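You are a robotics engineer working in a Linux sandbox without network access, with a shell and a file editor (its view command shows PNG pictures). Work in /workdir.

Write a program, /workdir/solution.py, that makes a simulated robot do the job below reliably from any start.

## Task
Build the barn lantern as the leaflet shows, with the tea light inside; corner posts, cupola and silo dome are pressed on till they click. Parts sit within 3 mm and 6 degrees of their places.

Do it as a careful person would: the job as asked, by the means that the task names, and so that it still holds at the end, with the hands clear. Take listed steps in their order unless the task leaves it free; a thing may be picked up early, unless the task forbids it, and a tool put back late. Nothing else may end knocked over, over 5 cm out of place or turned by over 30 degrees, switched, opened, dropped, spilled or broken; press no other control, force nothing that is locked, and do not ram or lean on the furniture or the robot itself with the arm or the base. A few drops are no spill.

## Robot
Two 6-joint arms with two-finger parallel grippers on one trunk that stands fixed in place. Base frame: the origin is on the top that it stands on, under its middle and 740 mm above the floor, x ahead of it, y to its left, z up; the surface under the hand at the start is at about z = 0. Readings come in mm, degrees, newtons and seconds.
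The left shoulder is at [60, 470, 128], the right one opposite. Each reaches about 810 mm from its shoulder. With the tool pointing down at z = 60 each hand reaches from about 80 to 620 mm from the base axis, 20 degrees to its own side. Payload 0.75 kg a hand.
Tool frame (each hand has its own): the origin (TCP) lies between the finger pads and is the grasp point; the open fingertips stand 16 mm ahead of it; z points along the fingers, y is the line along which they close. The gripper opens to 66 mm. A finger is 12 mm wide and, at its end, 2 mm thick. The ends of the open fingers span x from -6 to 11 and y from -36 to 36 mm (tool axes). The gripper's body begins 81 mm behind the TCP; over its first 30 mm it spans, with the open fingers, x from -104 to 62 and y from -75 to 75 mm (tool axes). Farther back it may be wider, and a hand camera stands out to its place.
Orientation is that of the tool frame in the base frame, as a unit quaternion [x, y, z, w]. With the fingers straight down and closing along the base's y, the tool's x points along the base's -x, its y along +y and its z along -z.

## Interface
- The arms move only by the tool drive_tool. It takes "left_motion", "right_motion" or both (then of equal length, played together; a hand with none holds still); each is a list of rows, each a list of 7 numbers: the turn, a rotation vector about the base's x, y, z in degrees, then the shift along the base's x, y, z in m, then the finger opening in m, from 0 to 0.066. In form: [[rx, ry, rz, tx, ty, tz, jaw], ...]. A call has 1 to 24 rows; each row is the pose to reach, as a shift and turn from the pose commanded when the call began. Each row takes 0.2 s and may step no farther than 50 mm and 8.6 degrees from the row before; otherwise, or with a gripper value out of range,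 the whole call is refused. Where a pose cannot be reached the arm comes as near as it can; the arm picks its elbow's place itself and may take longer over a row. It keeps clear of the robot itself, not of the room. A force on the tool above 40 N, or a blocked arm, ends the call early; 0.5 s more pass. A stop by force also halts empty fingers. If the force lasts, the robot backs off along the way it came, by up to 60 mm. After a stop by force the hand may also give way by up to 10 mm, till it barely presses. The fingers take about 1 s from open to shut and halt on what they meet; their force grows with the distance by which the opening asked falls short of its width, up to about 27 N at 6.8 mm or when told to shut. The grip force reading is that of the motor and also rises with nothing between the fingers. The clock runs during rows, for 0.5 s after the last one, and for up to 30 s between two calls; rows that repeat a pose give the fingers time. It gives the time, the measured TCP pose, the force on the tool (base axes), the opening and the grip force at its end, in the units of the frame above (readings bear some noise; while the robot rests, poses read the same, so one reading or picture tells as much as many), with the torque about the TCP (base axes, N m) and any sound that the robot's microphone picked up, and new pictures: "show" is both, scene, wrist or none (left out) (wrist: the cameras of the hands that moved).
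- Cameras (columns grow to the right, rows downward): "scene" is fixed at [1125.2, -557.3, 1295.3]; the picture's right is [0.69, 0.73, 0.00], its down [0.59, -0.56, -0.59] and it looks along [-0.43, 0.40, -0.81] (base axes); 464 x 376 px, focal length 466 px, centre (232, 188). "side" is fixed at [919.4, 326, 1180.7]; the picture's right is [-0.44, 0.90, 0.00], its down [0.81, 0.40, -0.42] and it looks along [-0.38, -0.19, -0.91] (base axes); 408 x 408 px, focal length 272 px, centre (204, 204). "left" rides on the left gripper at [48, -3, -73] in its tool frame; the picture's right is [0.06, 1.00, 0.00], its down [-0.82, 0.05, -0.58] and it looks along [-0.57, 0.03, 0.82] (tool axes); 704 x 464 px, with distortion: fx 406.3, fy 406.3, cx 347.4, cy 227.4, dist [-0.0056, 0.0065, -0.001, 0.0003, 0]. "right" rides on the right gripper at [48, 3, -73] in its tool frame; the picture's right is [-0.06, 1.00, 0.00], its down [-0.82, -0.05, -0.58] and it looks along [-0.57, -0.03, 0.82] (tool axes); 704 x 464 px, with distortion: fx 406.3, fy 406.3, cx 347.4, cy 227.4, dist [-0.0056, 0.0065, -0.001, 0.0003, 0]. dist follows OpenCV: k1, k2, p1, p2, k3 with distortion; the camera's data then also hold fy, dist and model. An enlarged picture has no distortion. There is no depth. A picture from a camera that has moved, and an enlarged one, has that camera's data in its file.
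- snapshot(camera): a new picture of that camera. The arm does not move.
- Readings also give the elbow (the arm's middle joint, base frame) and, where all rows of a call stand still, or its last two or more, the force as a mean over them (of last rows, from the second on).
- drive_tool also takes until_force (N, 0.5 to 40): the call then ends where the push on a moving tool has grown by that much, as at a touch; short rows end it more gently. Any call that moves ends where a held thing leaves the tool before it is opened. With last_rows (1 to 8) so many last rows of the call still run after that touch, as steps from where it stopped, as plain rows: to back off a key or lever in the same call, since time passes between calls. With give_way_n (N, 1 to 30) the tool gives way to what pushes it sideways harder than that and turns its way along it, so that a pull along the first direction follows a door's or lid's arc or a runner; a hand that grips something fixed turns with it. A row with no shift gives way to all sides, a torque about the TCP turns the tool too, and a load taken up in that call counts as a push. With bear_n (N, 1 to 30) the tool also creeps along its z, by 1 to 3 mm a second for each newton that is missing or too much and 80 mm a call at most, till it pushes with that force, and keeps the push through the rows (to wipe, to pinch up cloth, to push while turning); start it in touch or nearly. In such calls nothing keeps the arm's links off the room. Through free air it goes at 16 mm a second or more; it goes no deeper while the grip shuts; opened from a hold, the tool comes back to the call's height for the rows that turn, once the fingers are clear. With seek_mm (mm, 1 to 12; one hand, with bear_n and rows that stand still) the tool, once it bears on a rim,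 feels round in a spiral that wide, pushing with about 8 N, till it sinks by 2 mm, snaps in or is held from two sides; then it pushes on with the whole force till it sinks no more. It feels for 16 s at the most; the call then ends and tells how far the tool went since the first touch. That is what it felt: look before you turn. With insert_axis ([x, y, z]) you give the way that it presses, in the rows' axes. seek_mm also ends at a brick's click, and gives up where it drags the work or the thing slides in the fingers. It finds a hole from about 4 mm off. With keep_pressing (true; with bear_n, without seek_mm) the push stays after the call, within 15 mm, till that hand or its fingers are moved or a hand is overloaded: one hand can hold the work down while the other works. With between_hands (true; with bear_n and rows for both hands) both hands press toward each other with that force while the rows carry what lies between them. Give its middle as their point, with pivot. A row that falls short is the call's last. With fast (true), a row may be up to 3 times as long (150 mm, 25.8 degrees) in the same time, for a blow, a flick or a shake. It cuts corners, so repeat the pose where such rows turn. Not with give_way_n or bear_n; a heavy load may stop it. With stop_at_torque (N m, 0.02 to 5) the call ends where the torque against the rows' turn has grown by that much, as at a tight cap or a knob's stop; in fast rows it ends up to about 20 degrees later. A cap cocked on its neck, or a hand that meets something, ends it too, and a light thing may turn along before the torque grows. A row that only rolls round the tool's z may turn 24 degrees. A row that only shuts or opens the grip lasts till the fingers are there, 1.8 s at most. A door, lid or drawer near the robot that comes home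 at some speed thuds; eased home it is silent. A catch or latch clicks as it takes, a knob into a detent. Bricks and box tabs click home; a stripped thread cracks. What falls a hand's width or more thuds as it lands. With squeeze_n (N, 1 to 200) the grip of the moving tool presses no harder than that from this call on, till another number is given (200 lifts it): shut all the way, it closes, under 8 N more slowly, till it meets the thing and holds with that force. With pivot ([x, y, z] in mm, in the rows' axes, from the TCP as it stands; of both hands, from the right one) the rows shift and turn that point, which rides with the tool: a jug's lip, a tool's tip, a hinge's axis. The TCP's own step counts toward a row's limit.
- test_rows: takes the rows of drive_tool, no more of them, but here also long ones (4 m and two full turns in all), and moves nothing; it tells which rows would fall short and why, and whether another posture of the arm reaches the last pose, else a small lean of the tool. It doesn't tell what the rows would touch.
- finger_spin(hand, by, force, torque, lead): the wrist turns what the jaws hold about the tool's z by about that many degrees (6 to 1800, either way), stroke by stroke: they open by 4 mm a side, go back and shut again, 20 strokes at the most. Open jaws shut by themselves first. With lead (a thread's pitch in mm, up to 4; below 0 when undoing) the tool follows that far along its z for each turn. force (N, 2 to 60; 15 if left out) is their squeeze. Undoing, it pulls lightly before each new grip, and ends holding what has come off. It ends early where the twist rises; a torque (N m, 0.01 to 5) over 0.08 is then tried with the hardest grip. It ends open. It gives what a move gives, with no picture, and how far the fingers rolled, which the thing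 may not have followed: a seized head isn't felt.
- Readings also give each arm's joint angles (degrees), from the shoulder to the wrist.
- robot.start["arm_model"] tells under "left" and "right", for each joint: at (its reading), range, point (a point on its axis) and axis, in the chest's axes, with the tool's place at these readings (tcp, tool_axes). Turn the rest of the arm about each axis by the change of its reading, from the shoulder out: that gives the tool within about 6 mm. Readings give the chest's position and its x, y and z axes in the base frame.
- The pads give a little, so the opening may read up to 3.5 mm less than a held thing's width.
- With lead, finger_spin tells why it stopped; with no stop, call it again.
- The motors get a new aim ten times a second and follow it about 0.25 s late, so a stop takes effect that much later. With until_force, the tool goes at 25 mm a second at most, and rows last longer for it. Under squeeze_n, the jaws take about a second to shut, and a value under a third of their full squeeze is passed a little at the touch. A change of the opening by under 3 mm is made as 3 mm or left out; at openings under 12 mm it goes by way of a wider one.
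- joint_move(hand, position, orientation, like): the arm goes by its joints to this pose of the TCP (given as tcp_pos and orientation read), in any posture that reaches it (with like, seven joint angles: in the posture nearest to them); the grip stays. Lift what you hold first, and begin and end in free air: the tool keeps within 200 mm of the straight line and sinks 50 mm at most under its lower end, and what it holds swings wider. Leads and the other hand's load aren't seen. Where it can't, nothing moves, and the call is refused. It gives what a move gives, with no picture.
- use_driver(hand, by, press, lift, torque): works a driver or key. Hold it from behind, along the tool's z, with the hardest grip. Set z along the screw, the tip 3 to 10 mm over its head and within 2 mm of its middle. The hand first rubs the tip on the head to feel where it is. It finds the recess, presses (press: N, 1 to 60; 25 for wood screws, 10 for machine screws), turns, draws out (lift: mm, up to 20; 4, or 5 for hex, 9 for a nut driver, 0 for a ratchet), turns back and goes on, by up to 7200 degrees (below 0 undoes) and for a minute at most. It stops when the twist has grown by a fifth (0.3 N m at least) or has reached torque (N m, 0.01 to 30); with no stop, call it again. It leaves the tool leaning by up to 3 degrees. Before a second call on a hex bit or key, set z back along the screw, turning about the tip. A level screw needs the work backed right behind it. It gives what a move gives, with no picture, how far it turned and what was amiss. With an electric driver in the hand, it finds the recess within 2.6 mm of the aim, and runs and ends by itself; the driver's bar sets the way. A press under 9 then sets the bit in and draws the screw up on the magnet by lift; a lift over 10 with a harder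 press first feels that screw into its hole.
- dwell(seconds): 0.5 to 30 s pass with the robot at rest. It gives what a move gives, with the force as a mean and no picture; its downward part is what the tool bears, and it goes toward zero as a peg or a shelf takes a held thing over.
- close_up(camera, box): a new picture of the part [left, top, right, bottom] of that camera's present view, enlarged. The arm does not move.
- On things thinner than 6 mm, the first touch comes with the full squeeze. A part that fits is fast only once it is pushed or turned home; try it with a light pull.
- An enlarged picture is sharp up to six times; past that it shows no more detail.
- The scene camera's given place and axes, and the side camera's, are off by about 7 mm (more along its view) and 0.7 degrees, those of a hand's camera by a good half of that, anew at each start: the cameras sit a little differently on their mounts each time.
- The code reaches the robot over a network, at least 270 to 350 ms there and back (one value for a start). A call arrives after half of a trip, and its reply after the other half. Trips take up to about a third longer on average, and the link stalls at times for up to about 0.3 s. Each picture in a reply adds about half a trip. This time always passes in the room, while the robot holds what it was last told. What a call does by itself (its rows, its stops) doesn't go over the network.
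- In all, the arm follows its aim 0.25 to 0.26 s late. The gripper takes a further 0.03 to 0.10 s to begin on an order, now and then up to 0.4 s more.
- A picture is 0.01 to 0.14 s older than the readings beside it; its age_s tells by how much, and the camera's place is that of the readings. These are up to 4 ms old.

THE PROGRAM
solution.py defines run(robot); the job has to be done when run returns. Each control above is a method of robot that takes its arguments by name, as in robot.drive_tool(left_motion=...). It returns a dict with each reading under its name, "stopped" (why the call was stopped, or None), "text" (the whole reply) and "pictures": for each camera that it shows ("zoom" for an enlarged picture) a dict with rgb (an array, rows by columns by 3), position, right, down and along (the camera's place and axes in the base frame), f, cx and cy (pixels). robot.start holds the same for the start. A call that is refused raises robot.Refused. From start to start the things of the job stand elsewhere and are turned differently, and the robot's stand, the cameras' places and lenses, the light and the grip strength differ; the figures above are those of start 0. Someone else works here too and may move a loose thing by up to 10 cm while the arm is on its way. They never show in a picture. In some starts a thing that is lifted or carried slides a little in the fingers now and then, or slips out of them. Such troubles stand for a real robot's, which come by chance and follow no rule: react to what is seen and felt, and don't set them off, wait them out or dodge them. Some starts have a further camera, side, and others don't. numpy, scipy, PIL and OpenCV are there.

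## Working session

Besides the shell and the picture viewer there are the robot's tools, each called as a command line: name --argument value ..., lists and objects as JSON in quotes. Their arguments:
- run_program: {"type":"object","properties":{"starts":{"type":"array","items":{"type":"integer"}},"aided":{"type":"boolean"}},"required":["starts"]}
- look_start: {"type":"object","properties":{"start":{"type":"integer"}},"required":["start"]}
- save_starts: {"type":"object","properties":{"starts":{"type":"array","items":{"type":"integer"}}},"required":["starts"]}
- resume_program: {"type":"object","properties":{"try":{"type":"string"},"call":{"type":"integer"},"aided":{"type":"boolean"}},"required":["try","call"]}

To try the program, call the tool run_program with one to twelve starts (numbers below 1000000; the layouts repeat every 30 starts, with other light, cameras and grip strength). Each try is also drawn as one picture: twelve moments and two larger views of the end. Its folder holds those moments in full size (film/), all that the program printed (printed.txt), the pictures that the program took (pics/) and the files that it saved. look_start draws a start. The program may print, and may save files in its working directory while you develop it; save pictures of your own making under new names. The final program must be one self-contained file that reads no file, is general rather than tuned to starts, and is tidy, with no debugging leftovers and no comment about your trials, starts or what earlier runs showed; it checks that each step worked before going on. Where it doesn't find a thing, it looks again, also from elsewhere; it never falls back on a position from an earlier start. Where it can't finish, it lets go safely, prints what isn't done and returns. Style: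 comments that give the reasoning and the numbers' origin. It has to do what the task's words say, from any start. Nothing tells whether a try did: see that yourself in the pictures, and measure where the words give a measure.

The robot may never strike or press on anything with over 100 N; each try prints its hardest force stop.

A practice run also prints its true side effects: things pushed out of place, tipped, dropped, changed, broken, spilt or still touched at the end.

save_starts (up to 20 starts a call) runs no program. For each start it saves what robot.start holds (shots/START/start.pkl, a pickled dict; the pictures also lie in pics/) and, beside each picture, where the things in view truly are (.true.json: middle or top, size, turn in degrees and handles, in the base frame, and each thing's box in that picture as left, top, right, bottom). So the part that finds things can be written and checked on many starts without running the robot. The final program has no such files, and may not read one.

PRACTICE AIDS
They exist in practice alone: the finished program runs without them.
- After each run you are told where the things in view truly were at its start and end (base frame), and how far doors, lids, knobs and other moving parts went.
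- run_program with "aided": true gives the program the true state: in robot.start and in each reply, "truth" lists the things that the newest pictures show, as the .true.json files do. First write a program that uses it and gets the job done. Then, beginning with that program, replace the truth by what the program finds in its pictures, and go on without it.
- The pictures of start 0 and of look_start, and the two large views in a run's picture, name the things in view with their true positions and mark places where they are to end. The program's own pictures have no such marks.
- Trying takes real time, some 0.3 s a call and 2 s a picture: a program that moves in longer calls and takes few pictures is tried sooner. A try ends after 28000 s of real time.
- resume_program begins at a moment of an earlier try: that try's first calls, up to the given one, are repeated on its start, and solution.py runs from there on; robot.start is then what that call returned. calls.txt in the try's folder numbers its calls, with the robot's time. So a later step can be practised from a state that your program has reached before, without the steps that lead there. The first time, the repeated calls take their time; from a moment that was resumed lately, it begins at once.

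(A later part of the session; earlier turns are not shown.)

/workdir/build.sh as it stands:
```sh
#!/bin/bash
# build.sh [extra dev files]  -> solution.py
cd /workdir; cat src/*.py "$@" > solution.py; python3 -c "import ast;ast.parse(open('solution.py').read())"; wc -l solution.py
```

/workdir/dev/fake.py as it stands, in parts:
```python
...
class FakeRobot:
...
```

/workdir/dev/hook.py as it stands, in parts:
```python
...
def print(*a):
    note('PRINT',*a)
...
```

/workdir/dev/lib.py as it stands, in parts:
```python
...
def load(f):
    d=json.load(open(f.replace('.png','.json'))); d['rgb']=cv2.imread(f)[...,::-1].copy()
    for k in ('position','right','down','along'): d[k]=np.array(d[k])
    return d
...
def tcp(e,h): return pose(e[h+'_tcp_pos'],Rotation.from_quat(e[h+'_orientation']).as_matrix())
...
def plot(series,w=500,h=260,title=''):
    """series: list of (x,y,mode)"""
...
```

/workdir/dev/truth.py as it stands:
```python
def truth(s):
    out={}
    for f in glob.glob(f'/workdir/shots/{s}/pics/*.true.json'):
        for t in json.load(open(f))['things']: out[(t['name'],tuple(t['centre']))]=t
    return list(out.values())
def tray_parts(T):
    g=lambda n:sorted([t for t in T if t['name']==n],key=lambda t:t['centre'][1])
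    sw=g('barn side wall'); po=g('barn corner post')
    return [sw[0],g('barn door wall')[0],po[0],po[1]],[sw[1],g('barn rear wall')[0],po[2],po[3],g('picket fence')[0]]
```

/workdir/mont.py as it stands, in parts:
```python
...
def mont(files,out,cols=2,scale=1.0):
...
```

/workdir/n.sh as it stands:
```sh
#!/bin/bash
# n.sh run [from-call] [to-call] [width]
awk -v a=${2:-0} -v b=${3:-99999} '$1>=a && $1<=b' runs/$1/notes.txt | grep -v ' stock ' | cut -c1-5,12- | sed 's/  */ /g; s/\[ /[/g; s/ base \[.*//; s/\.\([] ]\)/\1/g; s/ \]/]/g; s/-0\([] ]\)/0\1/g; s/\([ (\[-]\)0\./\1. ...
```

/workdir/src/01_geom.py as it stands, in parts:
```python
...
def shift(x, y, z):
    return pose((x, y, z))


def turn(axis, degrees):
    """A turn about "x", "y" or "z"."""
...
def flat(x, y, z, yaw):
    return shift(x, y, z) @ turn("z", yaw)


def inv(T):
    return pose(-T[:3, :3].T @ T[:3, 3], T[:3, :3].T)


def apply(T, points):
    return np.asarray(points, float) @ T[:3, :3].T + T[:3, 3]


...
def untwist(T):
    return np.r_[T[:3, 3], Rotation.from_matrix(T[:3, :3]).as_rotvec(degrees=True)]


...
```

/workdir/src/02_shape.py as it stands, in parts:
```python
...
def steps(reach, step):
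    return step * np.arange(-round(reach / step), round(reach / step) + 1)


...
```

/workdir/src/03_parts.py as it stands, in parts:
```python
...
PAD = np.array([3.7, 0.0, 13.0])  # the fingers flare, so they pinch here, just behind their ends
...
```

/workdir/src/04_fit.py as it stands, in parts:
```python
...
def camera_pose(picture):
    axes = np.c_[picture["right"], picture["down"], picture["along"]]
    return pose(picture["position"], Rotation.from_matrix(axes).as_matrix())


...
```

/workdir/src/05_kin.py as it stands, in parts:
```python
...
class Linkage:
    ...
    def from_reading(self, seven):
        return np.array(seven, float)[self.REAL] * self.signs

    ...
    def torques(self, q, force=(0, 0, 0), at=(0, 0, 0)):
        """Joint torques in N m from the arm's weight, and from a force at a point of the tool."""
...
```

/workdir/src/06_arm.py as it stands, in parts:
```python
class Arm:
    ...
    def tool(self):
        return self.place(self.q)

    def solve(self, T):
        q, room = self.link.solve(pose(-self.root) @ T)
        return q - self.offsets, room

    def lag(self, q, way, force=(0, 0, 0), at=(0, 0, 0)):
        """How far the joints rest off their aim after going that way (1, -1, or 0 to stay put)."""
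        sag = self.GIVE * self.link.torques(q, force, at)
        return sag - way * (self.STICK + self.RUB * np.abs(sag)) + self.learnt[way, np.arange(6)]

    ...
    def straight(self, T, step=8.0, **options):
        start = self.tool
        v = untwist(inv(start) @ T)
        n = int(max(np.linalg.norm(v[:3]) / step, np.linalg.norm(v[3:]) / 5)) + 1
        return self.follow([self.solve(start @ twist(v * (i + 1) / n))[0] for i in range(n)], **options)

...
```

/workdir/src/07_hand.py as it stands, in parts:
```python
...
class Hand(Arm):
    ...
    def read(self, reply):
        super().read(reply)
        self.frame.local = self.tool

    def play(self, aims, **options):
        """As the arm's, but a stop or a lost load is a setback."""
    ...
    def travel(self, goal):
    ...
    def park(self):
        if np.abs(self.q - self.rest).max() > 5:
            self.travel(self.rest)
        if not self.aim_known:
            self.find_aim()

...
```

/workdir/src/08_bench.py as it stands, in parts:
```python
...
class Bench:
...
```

```bash
cd /workdir && cat > tmp/a1.py <<'EOF'
exec(open('/workdir/dev/fake.py').read())
D=sum([pickle.load(open(f'tmp/fol{i}.pkl','rb')) for i in '012'],[])
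h=Bench(FakeRobot(0)).hands[0]
S=[d for d in D if d['push']==0 and (d['who'][-1]=='settle' or d['who'][-2] in('pick','align'))]
print(len(S))
ims=[]
for j in range(6):
    x=np.array([d['goal'][j]-d['q0'][j] for d in S]); y=np.array([d['q1'][j]-d['q0'][j] for d in S]); m=(np.abs(x)<.8)&(np.abs(y)<1.2)
    ims.append(plot([(x[m],y[m],1),([-.8,.8],[-.8,.8])],title='j%d moved vs wanted'%j))
for j in range(3):
    # lag after motion against modelled sag
    mv=np.array([d['q1'][j]-d['q0'][j] for d in S]); sag=np.array([(h.GIVE*h.link.torques(d['q1']))[j] for d in S]); lag=np.array([d['q1'][j]-d['aim1'][j] for d in S])
    res=lag-(sag-np.sign(mv)*(h.STICK[j]+h.RUB*np.abs(sag))); m=(np.abs(mv)>.01)&(np.abs(mv)<2)&(np.abs(res)<1.5)
    ims.append(plot([(mv[m],res[m],1)],title='j%d lag residual vs moved'%j))
mont(ims,'tmp/a.png',3)
EOF
python3 tmp/a1.py
```

```text
1058
```

View /workdir/tmp/a.png

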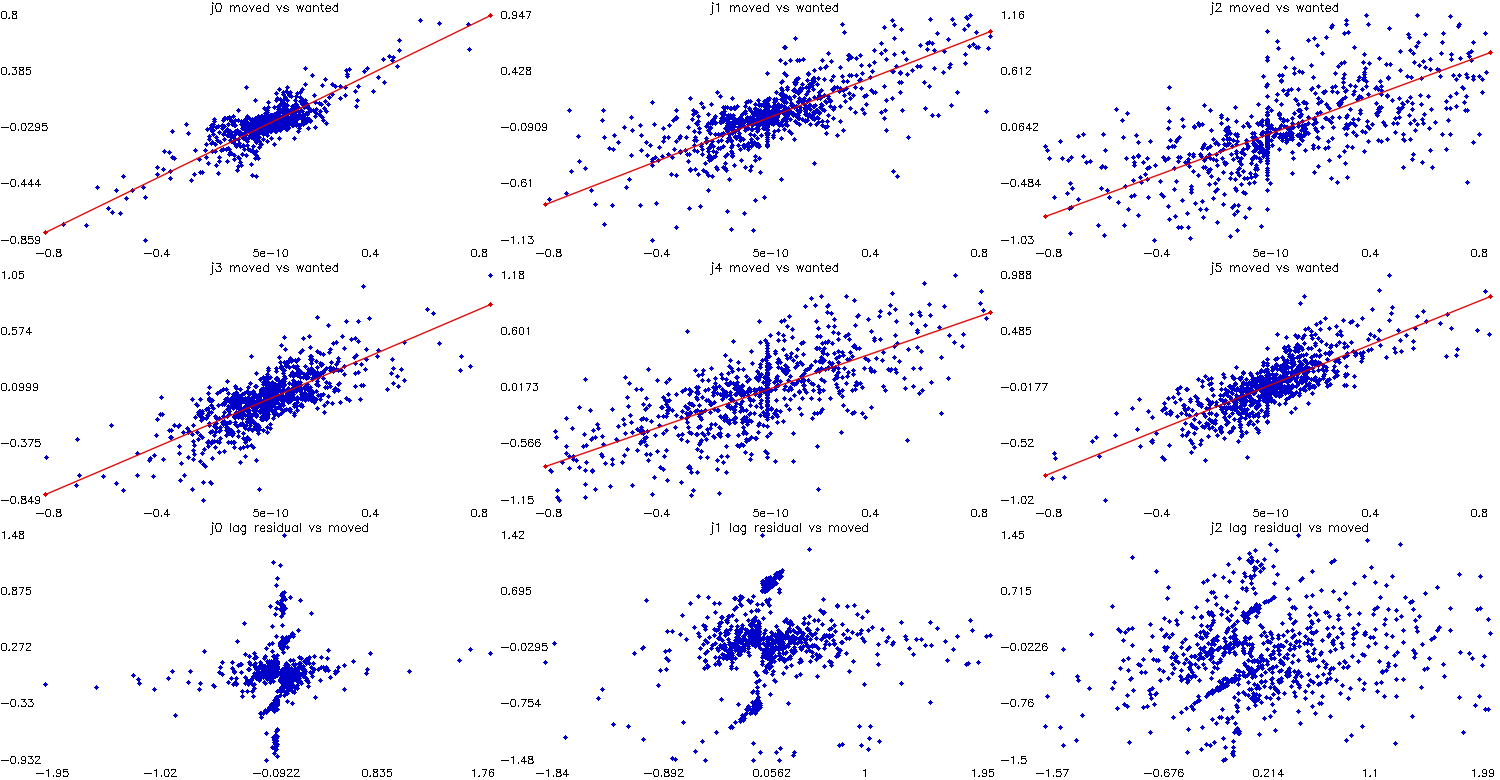

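```bash
cd /workdir && cat > tmp/a2.py <<'EOF'
exec(open('/workdir/dev/fake.py').read())
L=pickle.load(open('runs/016_start2/log.pkl','rb')); b=Bench(FakeRobot(2))
print({k:v for k,v in L[300].items() if k.startswith('left') or k in('heard',)}); print(L[244]['text'][:60],'...',L[244]['text'][-200:], [k for k in L[244] if k not in L[300]])
for h in b.hands:
    last=None; A=[];Bq=[];P=[];PP=[];prev=None
    for e in L[1:]:
        if e['what']=='drive_tool': last=e; prev=None
        elif e['cam']==h.name and last:
            T=camera_pose(list(e['pics'].values())[0])@inv(h.told_mount); q=h.link.solve(T)[0]
            if prev is not None: PP.append(q-prev)
            prev=q
            A.append(h.link.solve(tcp(last,h.name))[0]-q); Bq.append(h.link.from_reading(last[h.name+'_joint angles'])-q); P.append(untwist(inv(T)@tcp(last,h.name)))
    print(h.name,len(A)); print('pose-q',np.mean(A,0),np.std(A,0)); print('joint-q',np.mean(Bq,0),np.std(Bq,0).round(3).tolist()); print('pose',np.mean(P,0),np.std(P,0)); print('pic-pic',np.std(PP,0).round(4).tolist())
print([ (k,v) for k,v in L[-20].items() if k in('what','text')][:2] if 0 else '', [e for e in L if e['what']=='snapshot'][5].keys())
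EOF
python3 tmp/a2.py
```

```text
{'left_tcp_pos': [447.8, 69.2, 90.1], 'left_orientation': [0.75, 0.658, -0.058, 0.043], 'left_contact_force': [4.1, -2.9, 2.7], 'left_moment': [0.13, 0.07, 0.09], 'left_finger_gap': 13.3, 'left_grasp_force': 30.6, 'left_joint angles': [43.4, 41.5, 0.0, 53.4, 7.1, 80.9, -54.9], 'left_elbow': [236.8, 303.0, 312.9], "left joints allow a turn about the tool's z of": [120.0, -230.0]}
clock: 483.0
left_tcp_pos: [358.7, 80.7, 80.7]
left_orientat ... 8.9, -366.9, 374.8]
left joints allow a turn about the tool's z of: [30.0, -310.0]
chest position: [-0.0, 0.1, 128.0]
chest axes: [[1.0, 0.0, 0.0001], [0.0, 1.0, 0.0], [-0.0001, 0.0, 1.0]]
heard: snap ['heard']
right 149
pose-q [ 0.   -0.01 -0.01 -0.04  0.03 -0.01] [0.04 0.08 0.15 0.11 0.15 0.13]
joint-q [ 0.02  0.12 -0.16 -0.06  0.06 -0.03] [0.046, 0.077, 0.132, 0.111, 0.145, 0.116]
pose [ 0.11  0.06 -0.11  0.01  0.07 -0.03] [0.27 0.26 0.34 0.08 0.08 0.08]
pic-pic [0.0021, 0.0023, 0.008, 0.0024, 0.005, 0.0031]
left 130
pose-q [-0.   -0.02  0.    0.03 -0.03  0.05] [0.04 0.1  0.19 0.1  0.15 0.1 ]
joint-q [ 0.    0.05 -0.06  0.04 -0.04  0.11] [0.045, 0.112, 0.203, 0.127, 0.185, 0.098]
pose [-0.04  0.16 -0.14 -0.03  0.09  0.06] [0.25 0.23 0.25 0.07 0.08 0.07]
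pic-pic [0.0025, 0.0053, 0.0054, 0.0095, 0.0116, 0.0034]
 dict_keys(['stopped', 'text', 'taken', 'truth', 'pics', 'what', 'n', 'args', 'tag', 'cam', 'wall', 'cpu'])
```

```bash
cd /workdir && grep -n 'PRINT\|STOP' runs/016_start0/notes.txt | cut -c1-100; cat > tmp/a3.py <<'EOF'
exec(open('/workdir/dev/fake.py').read())
D=pickle.load(open('tmp/fol0.pkl','rb')); b=Bench(FakeRobot(0)); H={h.name:h for h in b.hands}
ns=[int(l[:4]) for l in open('runs/016_start0/notes.txt') if 'keeps' in l]
for d in D:
    if any(n-9<=d['i']<n for n in ns):
        h=H[d['h']]; G=h.link.tool(d['goal']); print(d['i'],d['who'][-1],d['n'],apply(inv(G)@h.link.tool(d['q1']),PAD)-PAD,(d['q1']-d['goal'])[:3],d['way'][:3],d['learnt'][d['way'],np.arange(6)][:3])
L=pickle.load(open('runs/016_start0/log.pkl','rb'))
for e in L[-4:]: print(e.get('left_tcp_pos'),e.get('left_contact_force'),e.get('stopped'))
EOF
python3 tmp/a3.py; ./n.sh 016_start0 1100 | tail -8
```

```text
12: 132  321.4 PRINT Setback: something keeps the fingers from the base.
42: 355  696.7 PRINT Setback: something keeps the fingers from the post.
157:1128 1810.1 STOP stopped in row 1 (left hand): the force on the tool passed its limit at 40 N (t
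158:1129 1812.1 PRINT Setback: the left arm has stopped: stopped in row 1 (left hand): the force on 
123 straight 5 [-0.7  -0.56 -1.26] [ 0.09 -0.1  -0.07] [0 1 1] [0. 0. 0.]
124 settle 1 [-0.29 -0.09  1.52] [ 0.07  0.23 -0.14] [-1  1  1] [ 0.   -0.05 -0.03]
125 straight 3 [-0.56 -0.88 -0.91] [ 0.05  0.34 -0.82] [0 1 1] [ 0.    0.06 -0.1 ]
126 settle 1 [ 0.54 -0.46  2.34] [-0.03  0.32 -0.13] [-1 -1  1] [ 0.04  0.   -0.3 ]
127 settle 1 [0.97 1.63 1.05] [0.01 0.01 0.19] [ 0 -1  1] [ 0.    0.16 -0.37]
128 settle 1 [ 0.13 -1.54 -0.06] [-0.04  0.03 -0.07] [ 0  0 -1] [0. 0. 0.]
129 settle 1 [-0.89 -0.33  0.55] [-0.02  0.02  0.07] [ 1 -1  1] [ 0.    0.16 -0.28]
130 settle 1 [-0.07 -1.2  -3.05] [-0.01  0.03 -0.65] [ 0  0 -1] [ 0.    0.   -0.04]
131 settle 1 [0.89 0.83 2.85] [ 0.02 -0.04  0.63] [0 0 1] [ 0.    0.   -0.24]
346 settle 1 [ 1.06 -0.68  1.1 ] [-0.06  0.16 -0.09] [ 0  1 -1] [ 0.   -0.1  -0.07]
347 settle 1 [ 0.23 -0.58  0.15] [-0.08  0.26 -0.47] [ 1 -1  1] [-0.13 -0.07  0.42]
348 straight 2 [-2.55  0.36 -1.93] [ 0.12  0.15 -0.69] [1 1 1] [-0.17 -0.02  0.22]
349 settle 1 [-0.95  0.64  0.1 ] [ 0.11  0.06 -0.11] [-1 -1  1] [-0.    0.06  0.02]
350 settle 1 [ 0.06 -0.54  0.38] [-0.14  0.06 -0.03] [-1 -1  1] [ 0.05  0.09 -0.03]
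351 settle 1 [1.2  0.14 0.18] [-0.06 -0.42  0.87] [ 1 -1  1] [-0.11  0.12 -0.05]
352 settle 1 [-0.06  1.3  -1.59] [ 0.16 -0.13 -0.07] [ 1  1 -1] [-0.14  0.05 -0.11]
353 settle 1 [0.4  0.92 1.88] [ 0.13 -0.    0.35] [-1  1  1] [-0.02 -0.02  0.15]
354 settle 1 [ 1.48 -0.31  2.66] [-0.08 -0.14  0.81] [-1  0 -1] [ 0.05  0.   -0.15]
[375.8, 3.5, 186.3] [-0.4, 5.5, 26.0] None
[375.8, 2.8, 186.3] [7.0, -3.4, 30.9] None
[376.1, 2.9, 186.7] [0.4, 0.5, 1.1] stopped in row 1 (left hand): the force on the tool passed its limit at 40 N (the readings are from after the stop); the commanded pose is now the measured one
[376.1, 2.9, 186.7] [-0.2, 0.1, 1.7] None
1108 gauge vane agree .84 swell .16 chg [0 .4 .4 .8 .9 1.5] err [-1.7 -2.3 1.3] tilt 1/1 seat [-1.9 2.2 23.1 1.5 -3.2 -1.3]
1111 lower False (-1.9 2.2 23.1) (-1.2 2.2 23.4) (-2.0 1.1 23.4 p2 f16) (-2.2 1.3 23.3 p4 f18)
1114 gauge vane agree .94 swell -.02 chg [-.6 -.5 .4 -.1 -4.6 -1.1] err [-.9 -2 0] tilt 8/4 seat [-2.7 2 22.5 .2 5.4 1.2]
1128 STOP stopped in row 1 (left hand): the force on the tool passed its limit at 40 N (the readings are from after the stop); the commanded pose is now the measured one
1129 PRINT Setback: the left arm has stopped: stopped in row 1 (left hand): the force on the tool passed its limit at 40 N (the readings are from after the stop); the commanded pose is now the measured one.
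1129 EXC run:try: _run(R) run:builder.build() build:self.recover() recover:raise RuntimeError("still holding") RuntimeError('still holding')
```

```bash
cd /workdir && cat > dev/e10.py <<'EOF'
def _run(robot):
    b=Bench(robot); rng=np.random.default_rng(1); out=[]
    for hand in b.hands: hand.straight(shift(0, 0, max(330 - hand.tool[2, 3], 10)) @ hand.tool, 30)
    for hand in sorted(b.hands, key=lambda hand: -abs(hand.tool[1, 3])): hand.park()
    k=int(abs(robot.start['left_tcp_pos'][0]*10))%2
    h=b.hands[k]; T=[flat(560,-330,170,20)@turn('y',178),flat(440,60,150,-45)@turn('y',165)][k]
    h.travel(h.solve(T)[0]); a=h.link.solve(h.aim)[0]; a0=a.copy(); d=np.ones(6)
    for i in range(170):
        flip=(rng.random(6)<.08)|((a-a0)*d>2.0); d[flip]*=-1
        n=1 if i<110 else 4
        step=d*rng.uniform(.03,.4,6)*np.array([.6,1,1,1,1,1])+(i>=55)*flip*d*np.array([.6,1.3,.8,.2,.15,.6])
        h.play(list(np.linspace(a,a+step,n+1)[1:]),show='wrist'); a=a+step
        out.append((a.copy(),h.link.solve(camera_pose(h.reply['pictures'][h.name])@inv(h.told_mount))[0],h.q.copy()))
    pickle.dump((k,out),open('steps.pkl','wb'))
EOF
./build.sh dev/hook.py dev/e10.py; python3 -c "
import pickle
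print([(i,int(abs(pickle.load(open(f'shots/{i}/start.pkl','rb'))['left_tcp_pos'][0]*10))%2) for i in range(5)])"
```

```text
1968 solution.py
[(0, 1), (1, 1), (2, 0), (3, 1), (4, 1)]
```

run_program --starts '[0,2]' --aided true

```text
start 0: the program ran to its end; ended at 266 s after 177 calls; force stops 0; side effects: none; picture: runs/017_start0/film.png
truly, at the start (base frame, mm): barn yard base middle [508.0, -4.0, 7.0], turned -146.0 degrees; led tea light middle [560.0, -379.0, 27.0], turned 129.0 degrees; barn side wall middle [524.0, -236.0, 40.0], turned 102.0 degrees; barn side wall middle [556.0, 210.0, 40.0], turned 85.0 degrees; barn door wall middle [510.0, -368.0, 60.0], turned 102.0 degrees; barn rear wall middle [527.0, 339.0, 60.0], turned 85.0 degrees; barn roof middle [408.0, -307.0, 43.0], turned 15.0 degrees; fish weather vane middle [267.0, 270.0, 15.0], turned 72.0 degrees; barn silo middle [482.0, 319.0, 58.0], turned -81.0 degrees; picket fence middle [481.0, 211.0, 28.0], turned 85.0 degrees; barn corner post middle [625.0, -379.0, 45.0], turned 102.0 degrees; barn corner post middle [639.0, 364.0, 45.0], turned 85.0 degrees; barn corner post middle [614.0, -325.0, 45.0], turned 102.0 degrees; barn corner post middle [635.0, 309.0, 45.0], turned 85.0 degrees; barn cupola middle [363.0, 321.0, 14.0], turned 133.0 degrees; silo dome middle [652.0, 208.0, 20.0], turned -89.0 degrees
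truly, at the end (base frame, mm): barn yard base middle [508.0, -4.0, 7.0], turned -146.0 degrees; led tea light middle [560.0, -379.0, 27.0], turned 129.0 degrees; barn side wall middle [524.0, -236.0, 40.0], turned 102.0 degrees; barn side wall middle [556.0, 210.0, 40.0], turned 85.0 degrees; barn door wall middle [510.0, -368.0, 60.0], turned 102.0 degrees; barn rear wall middle [527.0, 339.0, 60.0], turned 85.0 degrees; barn roof middle [408.0, -307.0, 43.0], turned 15.0 degrees; barn silo middle [482.0, 319.0, 58.0], turned -81.0 degrees; picket fence middle [481.0, 211.0, 28.0], turned 85.0 degrees; barn corner post middle [625.0, -379.0, 45.0], turned 102.0 degrees; barn corner post middle [639.0, 364.0, 45.0], turned 85.0 degrees; barn corner post middle [614.0, -325.0, 45.0], turned 102.0 degrees; barn corner post middle [635.0, 309.0, 45.0], turned 85.0 degrees; barn cupola middle [363.0, 321.0, 14.0], turned 133.0 degrees; silo dome middle [652.0, 208.0, 20.0], turned -89.0 degrees; barn lantern leaflet middle [197.0, -2.0, 133.0], turned 82.0 degrees
cpu 3 wall 325 done 0

start 2: the program ran to its end; ended at 267 s after 177 calls; force stops 0; side effects: none; picture: runs/017_start2/film.png
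truly, at the start (base frame, mm): barn yard base middle [467.0, 89.0, 7.0], turned -103.0 degrees; led tea light middle [541.0, -277.0, 27.0], turned -129.0 degrees; barn side wall middle [517.0, -151.0, 40.0], turned 90.0 degrees; barn side wall middle [558.0, 292.0, 40.0], turned 83.0 degrees; barn door wall middle [477.0, -278.0, 60.0], turned 90.0 degrees; barn rear wall middle [533.0, 423.0, 60.0], turned 83.0 degrees; barn roof middle [406.0, -135.0, 43.0], turned -31.0 degrees; fish weather vane middle [413.0, 272.0, 23.0], turned 158.0 degrees; barn silo middle [586.0, 447.0, 58.0], turned 169.0 degrees; picket fence middle [483.0, 296.0, 28.0], turned 83.0 degrees; barn corner post middle [587.0, -311.0, 45.0], turned 90.0 degrees; barn corner post middle [646.0, 443.0, 45.0], turned 83.0 degrees; barn corner post middle [587.0, -256.0, 45.0], turned 90.0 degrees; barn corner post middle [640.0, 388.0, 45.0], turned 83.0 degrees; barn cupola middle [364.0, 324.0, 14.0], turned 173.0 degrees; silo dome middle [659.0, 319.0, 20.0], turned -125.0 degrees
truly, at the end (base frame, mm): barn yard base middle [467.0, 89.0, 7.0], turned -103.0 degrees; led tea light middle [541.0, -277.0, 27.0], turned -129.0 degrees; barn side wall middle [517.0, -151.0, 40.0], turned 90.0 degrees; barn side wall middle [558.0, 292.0, 40.0], turned 83.0 degrees; barn door wall middle [477.0, -278.0, 60.0], turned 90.0 degrees; barn rear wall middle [533.0, 423.0, 60.0], turned 83.0 degrees; barn roof middle [406.0, -135.0, 43.0], turned -31.0 degrees; fish weather vane middle [413.0, 272.0, 23.0], turned 158.0 degrees; barn silo middle [586.0, 447.0, 58.0], turned 169.0 degrees; picket fence middle [483.0, 296.0, 28.0], turned 83.0 degrees; barn corner post middle [587.0, -311.0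, 45.0], turned 90.0 degrees; barn corner post middle [646.0, 443.0, 45.0], turned 83.0 degrees; barn corner post middle [587.0, -256.0, 45.0], turned 90.0 degrees; barn corner post middle [640.0, 388.0, 45.0], turned 83.0 degrees; barn cupola middle [364.0, 324.0, 14.0], turned 173.0 degrees; silo dome middle [659.0, 319.0, 20.0], turned -125.0 degrees
cpu 3 wall 319 done 0
```

```bash
cd /workdir && cat > tmp/a4.py <<'EOF'
exec(open('/workdir/dev/fake.py').read())
ims=[]
for s in (0,2):
    k,o=pickle.load(open(f'runs/017_start{s}/steps.pkl','rb')); A,Q,N=map(np.array,zip(*o))
    for j in (0,1,2,4):
        ims.append(plot([(A[sl,j]-A[0,j],Q[sl,j]-A[sl,j]) for sl in (slice(0,56),slice(55,111),slice(110,None))],w=760,h=330,title='start %d j%d lag vs aim'%(s,j)))
mont([ims[i] for i in (0,4,1,5,2,6,3,7)],'tmp/a.png',2)
EOF
cp runs/017_start0/steps.pkl data/steps0.pkl; cp runs/017_start2/steps.pkl data/steps2.pkl; python3 tmp/a4.py
```

```text
(no output)
```

View /workdir/tmp/a.png

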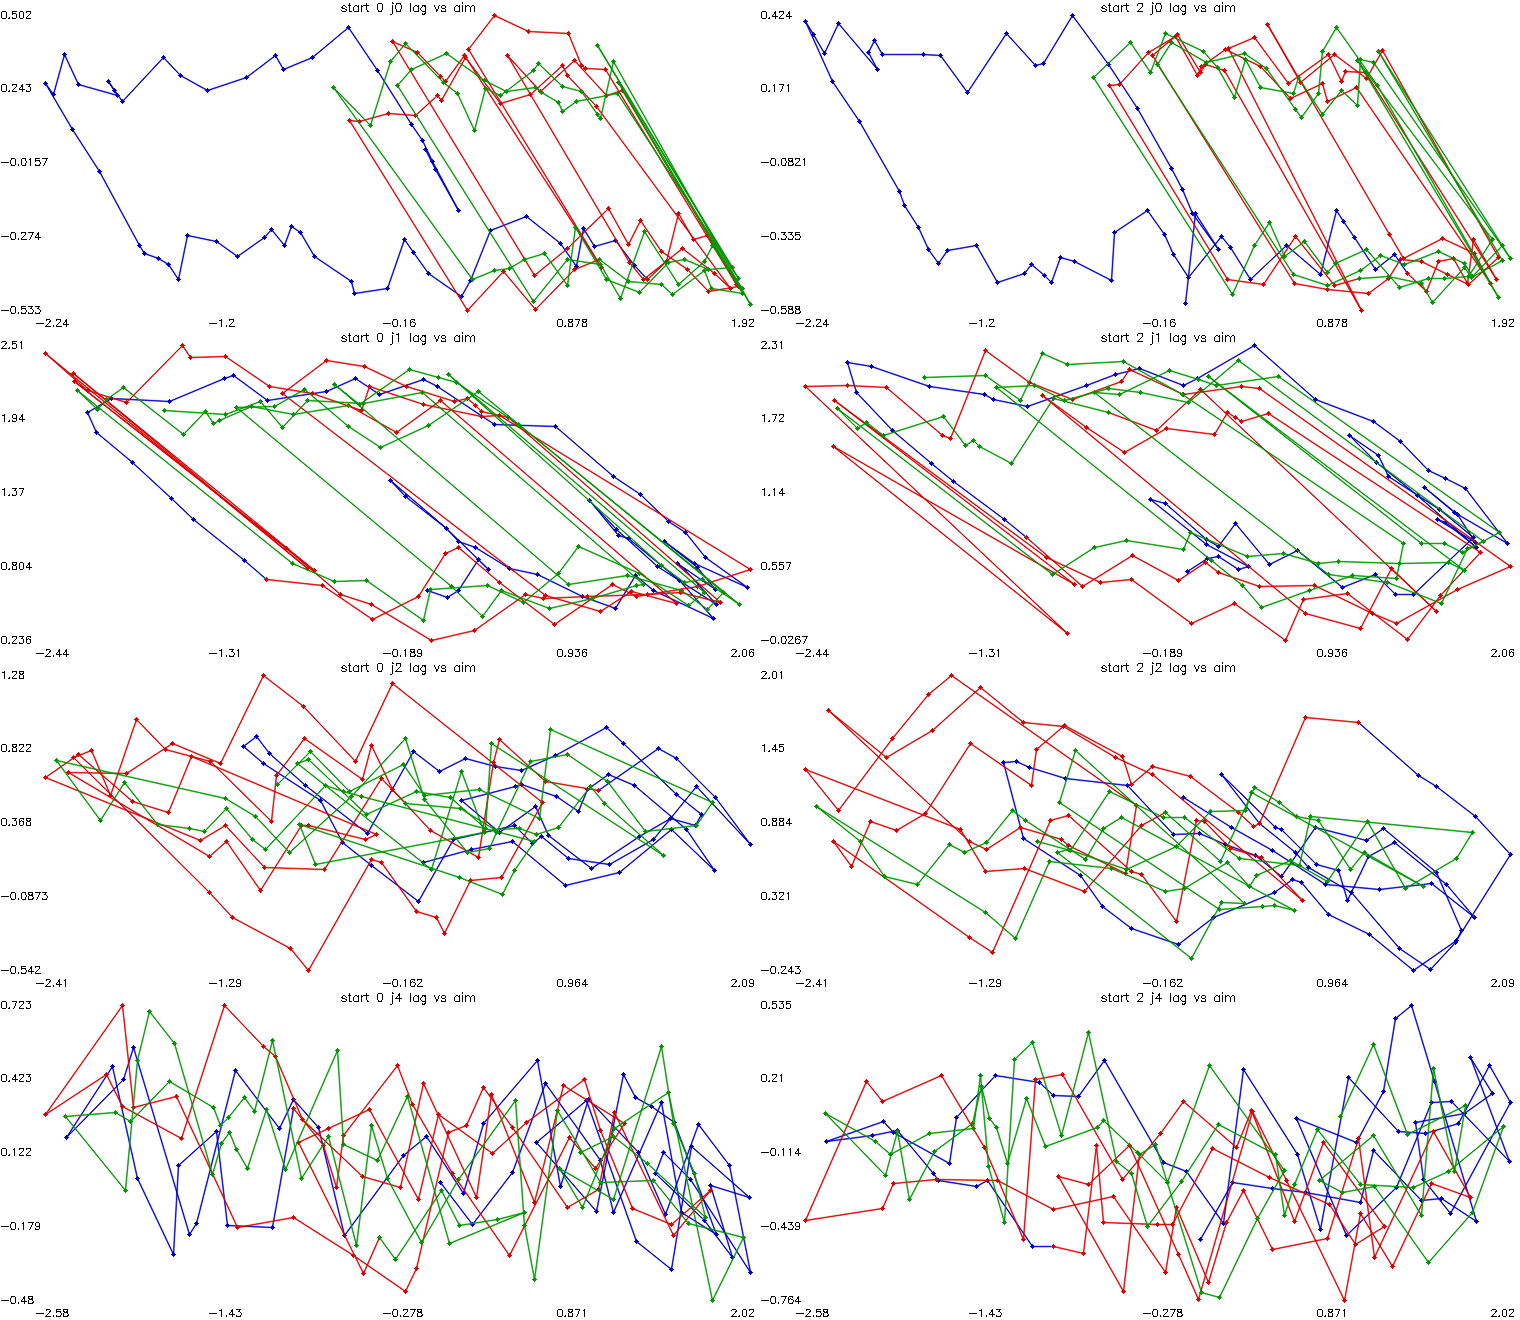

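```bash
cd /workdir && cat > tmp/a5.py <<'EOF'
exec(open('/workdir/dev/fake.py').read())
ims=[]
for s in (0,2):
    k,o=pickle.load(open(f'data/steps{s}.pkl','rb')); A,Q,N=map(np.array,zip(*o)); print('pic-reading',np.std(Q-N,0),Q[0])
    dA=np.diff(A,axis=0); dQ=np.diff(Q,axis=0); lag=(Q-A)
    for sl in (slice(1,55),slice(55,109),slice(110,169)):
        for j in (2,4):
            X=np.c_[dA[sl][:,[0,1,2,4]],lag[:-1][sl][:,[1,2,4]],np.sign(dA[sl][:,j]),np.ones(len(dA[sl]))]; y=lag[1:][sl,j]
            c=np.linalg.lstsq(X,y,rcond=None)[0]; print(s,sl.start,j,c,'sd %.2f -> %.2f'%(y.std(),(y-X@c).std()))
    for j in (1,2,4):
        n=np.arange(len(A)); ims.append(plot([(n[:110],A[:110,j]-A[0,j]),(n[:110],Q[:110,j]-A[0,j]-np.mean(lag[:,j]))],w=1500,h=250,title='s%d j%d'%(s,j)))
mont(ims[3:],'tmp/a.png',1)
EOF
python3 tmp/a5.py
```

```text
pic-reading [0.02 0.06 0.11 0.05 0.1  0.06] [-47.45  31.79  59.68   0.84  73.32  -2.79]
0 1 2 [ 0.29 -0.02  0.01  0.01 -0.    0.35 -0.06 -0.15  0.31] sd 0.26 -> 0.14
0 1 4 [ 0.06 -0.05 -0.17  0.07  0.02 -0.09 -0.01 -0.09  0.1 ] sd 0.24 -> 0.23
0 55 2 [-0.03  0.04 -0.16  0.21  0.03  0.17 -0.32 -0.2   0.34] sd 0.41 -> 0.22
0 55 4 [ 0.16 -0.06 -0.07 -0.57 -0.02 -0.08  0.26  0.08  0.16] sd 0.27 -> 0.22
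0 110 2 [-0.07  0.11 -0.14  0.01  0.02  0.15 -0.34 -0.06  0.39] sd 0.23 -> 0.18
0 110 4 [-0.03 -0.1  -0.2   0.08 -0.07  0.17  0.3  -0.05  0.1 ] sd 0.26 -> 0.21
pic-reading [0.03 0.06 0.12 0.05 0.1  0.05] [15.51 33.04 53.23  0.28 91.99 -4.16]
2 1 2 [ 0.04  0.2  -0.41  0.14  0.1   0.67 -0.24 -0.09  0.08] sd 0.44 -> 0.17
2 1 4 [-0.08  0.12  0.28 -0.34 -0.03 -0.02  0.23 -0.06 -0.01] sd 0.25 -> 0.19
2 55 2 [ 0.19  0.05 -0.64  0.15 -0.03  0.36 -0.15 -0.04  0.61] sd 0.49 -> 0.25
2 55 4 [-0.15 -0.08  0.08 -0.43  0.07 -0.05 -0.03  0.06 -0.3 ] sd 0.26 -> 0.23
2 110 2 [ 0.12 -0.03 -0.59 -0.08  0.04  0.41 -0.07  0.06  0.32] sd 0.31 -> 0.20
2 110 4 [ 0.06  0.03 -0.09 -0.15  0.04  0.07  0.26  0.   -0.18] sd 0.24 -> 0.22
```

View /workdir/tmp/a.png

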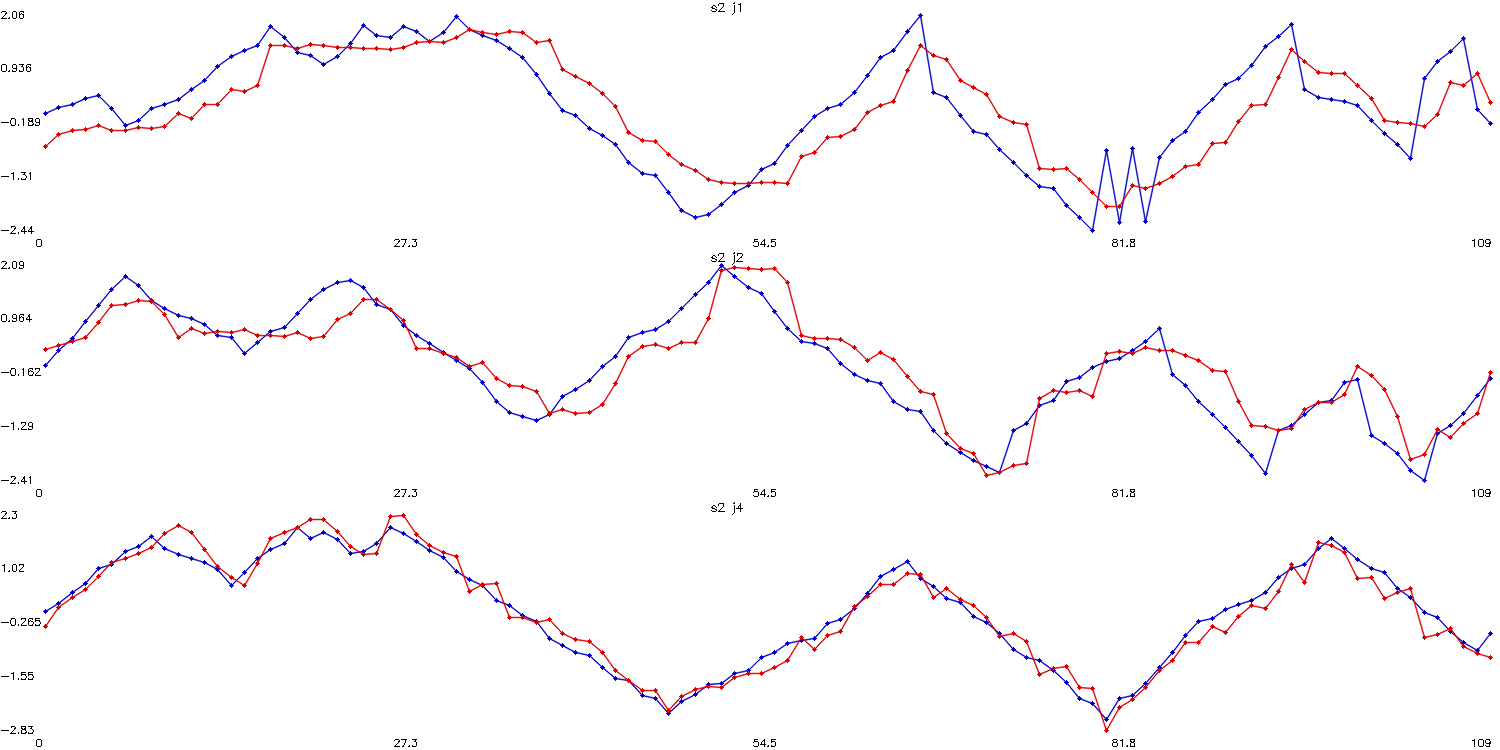

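```bash
cd /workdir && for i in 0 1 2; do grep 'lower\|DONE' runs/016_start$i/notes.txt | grep -B1 'DONE.*wall' | grep -v '^--' | sed 's/lower.*\(.\{150\}\)$/..\1/' | cut -c1-4,12-; done; grep -h gauge runs/016_start?/notes.txt | awk '{for(i=1;i<=NF;i++) if($i=="agree"){n=$4; if($(i+1)>0.85){s[n]=s[n]" "$(i+3)}}} END{for(n in s) print n,substr(s[n],1,150)}'
```

```text
 643   ...1 -1.0 35.3 p4 f4) (1.6 -1.1 25.4 p4 f4) (1.2 -0.8 19.9 p4 f4) (0.7 -0.7 14.3 p4 f5) (0.8 -1.3 4.2 p4 f3) (-0.4 -0.3 1.7 p4 f5) (-0.7 -0.3 1.6 p4 f6)
 650 DONE side wall [3.09 0.11] [ 0.1  0.5  3.1  0.  -0.   0.1]
 704   ..2) (0.4 0.5 33.0 p4 f2) (0.6 1.3 23.5 p4 f-0) (0.8 0.9 17.4 p4 f3) (0.7 0.7 12.5 p4 f4) (1.1 0.9 3.8 p4 f1) (0.8 0.9 -0.2 p4 f1) (0.8 -0.1 -0.3 p4 f7)
 711 DONE side wall [2.09 1.35] [ 0.1 -0.1  1.9 -0.3  1.3 -0. ]
 761   ..(-0.8 0.7 50.8 p4 f4) (-0.8 1.3 38.5 p4 f3) (-1.1 1.1 26.1 p4 f3) (-1.5 1.5 13.7 p4 f2) (-1.5 1.4 4.3 p4 f3) (-1.6 1.3 0.2 p4 f4) (-1.4 0.9 0.1 p4 f6)
 768 DONE door wall [0.84 0.4 ] [-0.8  0.3  0.2 -0.3  0.2  0.2]
 827   ..0.6 34.1) (-0.4 -0.1 28.3) (0.1 -0.4 21.5) (0.1 0.2 11.2) (0.5 0.4 1.4) (0.4 -1.2 -0.2) (0.2 -0.9 -0.1) (-0.3 -1.1 -0.4 p2 f11) (-0.4 -0.9 -0.4 p4 f3)
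 834 DONE rear wall [0.51 0.43] [-0.3  0.5 -0.4  0.3  0.3 -0.1]
 648   ..f4) (1.8 -0.3 32.2 p2 f2) (1.6 -0.1 23.8 p2 f2) (1.9 -0.5 15.0 p2 f1) (2.1 -0.1 9.1 p2 f3) (1.8 0.0 0.5 p2 f6) (1.4 0.5 0.6 p2 f2) (1.0 0.7 0.8 p4 f7)
 655 DONE side wall [3.25 0.67] [ 1.7  0.2  2.9 -0.1 -0.6  0.1]
 711   ..2 f7) (1.3 -0.2 16.3 p4 f7) (1.4 -0.1 11.7 p4 f6) (1.3 0.3 5.9 p4 f5) (1.4 0.6 3.8 p4 f4) (1.4 0.4 2.6 p4 f3) (1.2 0.3 0.9 p4 f7) (1.3 0.3 0.8 p4 f11)
 718 DONE side wall [1.79 2.4 ] [ 2.7 -0.2  1.2 -0.3 -2.3 -0.4]
 813   ..-0.8 0.3 32.5) (-0.8 0.0 26.2) (-0.4 0.9 16.6) (-0.8 0.8 12.2) (-1.1 1.0 3.6) (-0.7 1.3 -0.0) (0.2 -0.6 0.2) (0.4 -0.4 0.2 p2 f0) (0.4 -0.8 0.3 p4 f6)
 820 DONE door wall [0.41 0.42] [-0.7  0.2  0.  -0.   0.4 -0.1]
 875   ..) (1.9 0.4 23.4 p2 f2) (1.9 0.4 14.0 p2 f4) (1.8 0.2 5.2 p2 f5) (1.1 0.6 2.6 p2 f2) (0.8 -0.1 -0.4 p2 f5) (0.8 -0.1 -0.5 p2 f4) (-0.6 -0.5 -0.5 p4 f9)
 882 DONE rear wall [1.44 0.47] [-0.7  0.3  1.4  0.3  0.3  0.1]
 545   ..2 -1.8 31.2 p2 f3) (0.1 -1.6 25.6 p2 f2) (0.1 -1.3 18.7 p2 f2) (-0.9 -1.7 17.5 p2 f2) (-0.4 -1.4 12.2 p4 f1) (0.0 -0.6 3.6 p4 f0) (0.4 0.1 3.3 p4 f-2)
 552 DONE side wall [0.79 0.19] [-0.6  0.4  0.2  0.1 -0.1 -0.1]
 648   .. (0.9 -0.3 19.8 p2 f3) (1.0 -0.5 12.5 p2 f2) (1.0 0.2 6.2 p2 f4) (1.2 -0.3 1.2 p2 f-1) (1.2 0.4 -0.1 p2 f9) (1.2 0.4 -0.1 p2 f8) (0.8 0.7 -0.1 p4 f11)
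 655 DONE side wall [0.42 0.65] [-0.   0.5 -0.4  0.6  0.   0. ]
 716   ...0 -0.2 4.8 p2 f3) (-1.8 -0.4 4.0 p2 f3) (-1.8 -0.4 3.1 p2 f4) (-1.3 -0.2 1.8 p2 f4) (-1.5 0.1 -0.1 p2 f1) (-1.0 0.1 -0.1 p2 f9) (-0.8 0.1 -0.1 p4 f4)
 723 DONE door wall [2.05 1.38] [ 0.3  2.1  1.8  1.2 -0.2  0.6]
 790   ..1 -0.7 21.7 p2 f4) (-0.1 -0.4 15.2 p2 f3) (0.3 0.5 10.1 p2 f1) (-0.4 -0.5 5.1 p2 f4) (-0.1 -0.5 1.5 p2 f6) (-0.1 -1.0 1.4 p2 f4) (-0.3 -0.8 1.3 p4 f7)
 797 DONE rear wall [1.19 0.83] [-1.2  0.5 -0.7  0.8  0.3  0. ]
side  -0.04 -0.01 0.00 0.18 0.00 0.04 0.10 -0.01 0.04 0.11 -0.01 0.01 0.10 -0.01 0.15 0.04 0.11 0.09 -0.02 0.07 0.02 0.13
vane  -0.39 -0.32 0.33 0.03 0.05 -0.02
roof  0.01 0.03 -0.00 -0.03 0.03 -0.02 0.00 -0.03 0.04 0.07 0.01
rear  -0.06 -0.00 -0.00 0.01 -0.01 0.02 -0.00 0.00 -0.03
dome  0.73 0.62
post  -0.09 0.01 0.01 0.04 0.15 0.13 0.31 0.32 0.08 0.26 0.05 0.25 0.08 0.01 0.26 0.19 0.05 0.62 0.23 0.10 0.11 0.08 0.08 0.12 0.05 0.13 0.09 0.61 0.22 0.2
tea  0.54 0.65 0.38 -0.00 0.82 0.15 0.09 0.59 1.08 0.03 -0.01 0.04
cupola  -0.21 -0.04 -0.03 -0.04 0.01 -0.09 0.10 0.05 -0.08 0.08 -0.19 0.10 -0.22 0.11
door  0.04 -0.07 -0.01 -0.17 0.12 0.05 0.10 0.02 -0.09 0.12 0.01 -0.01
```

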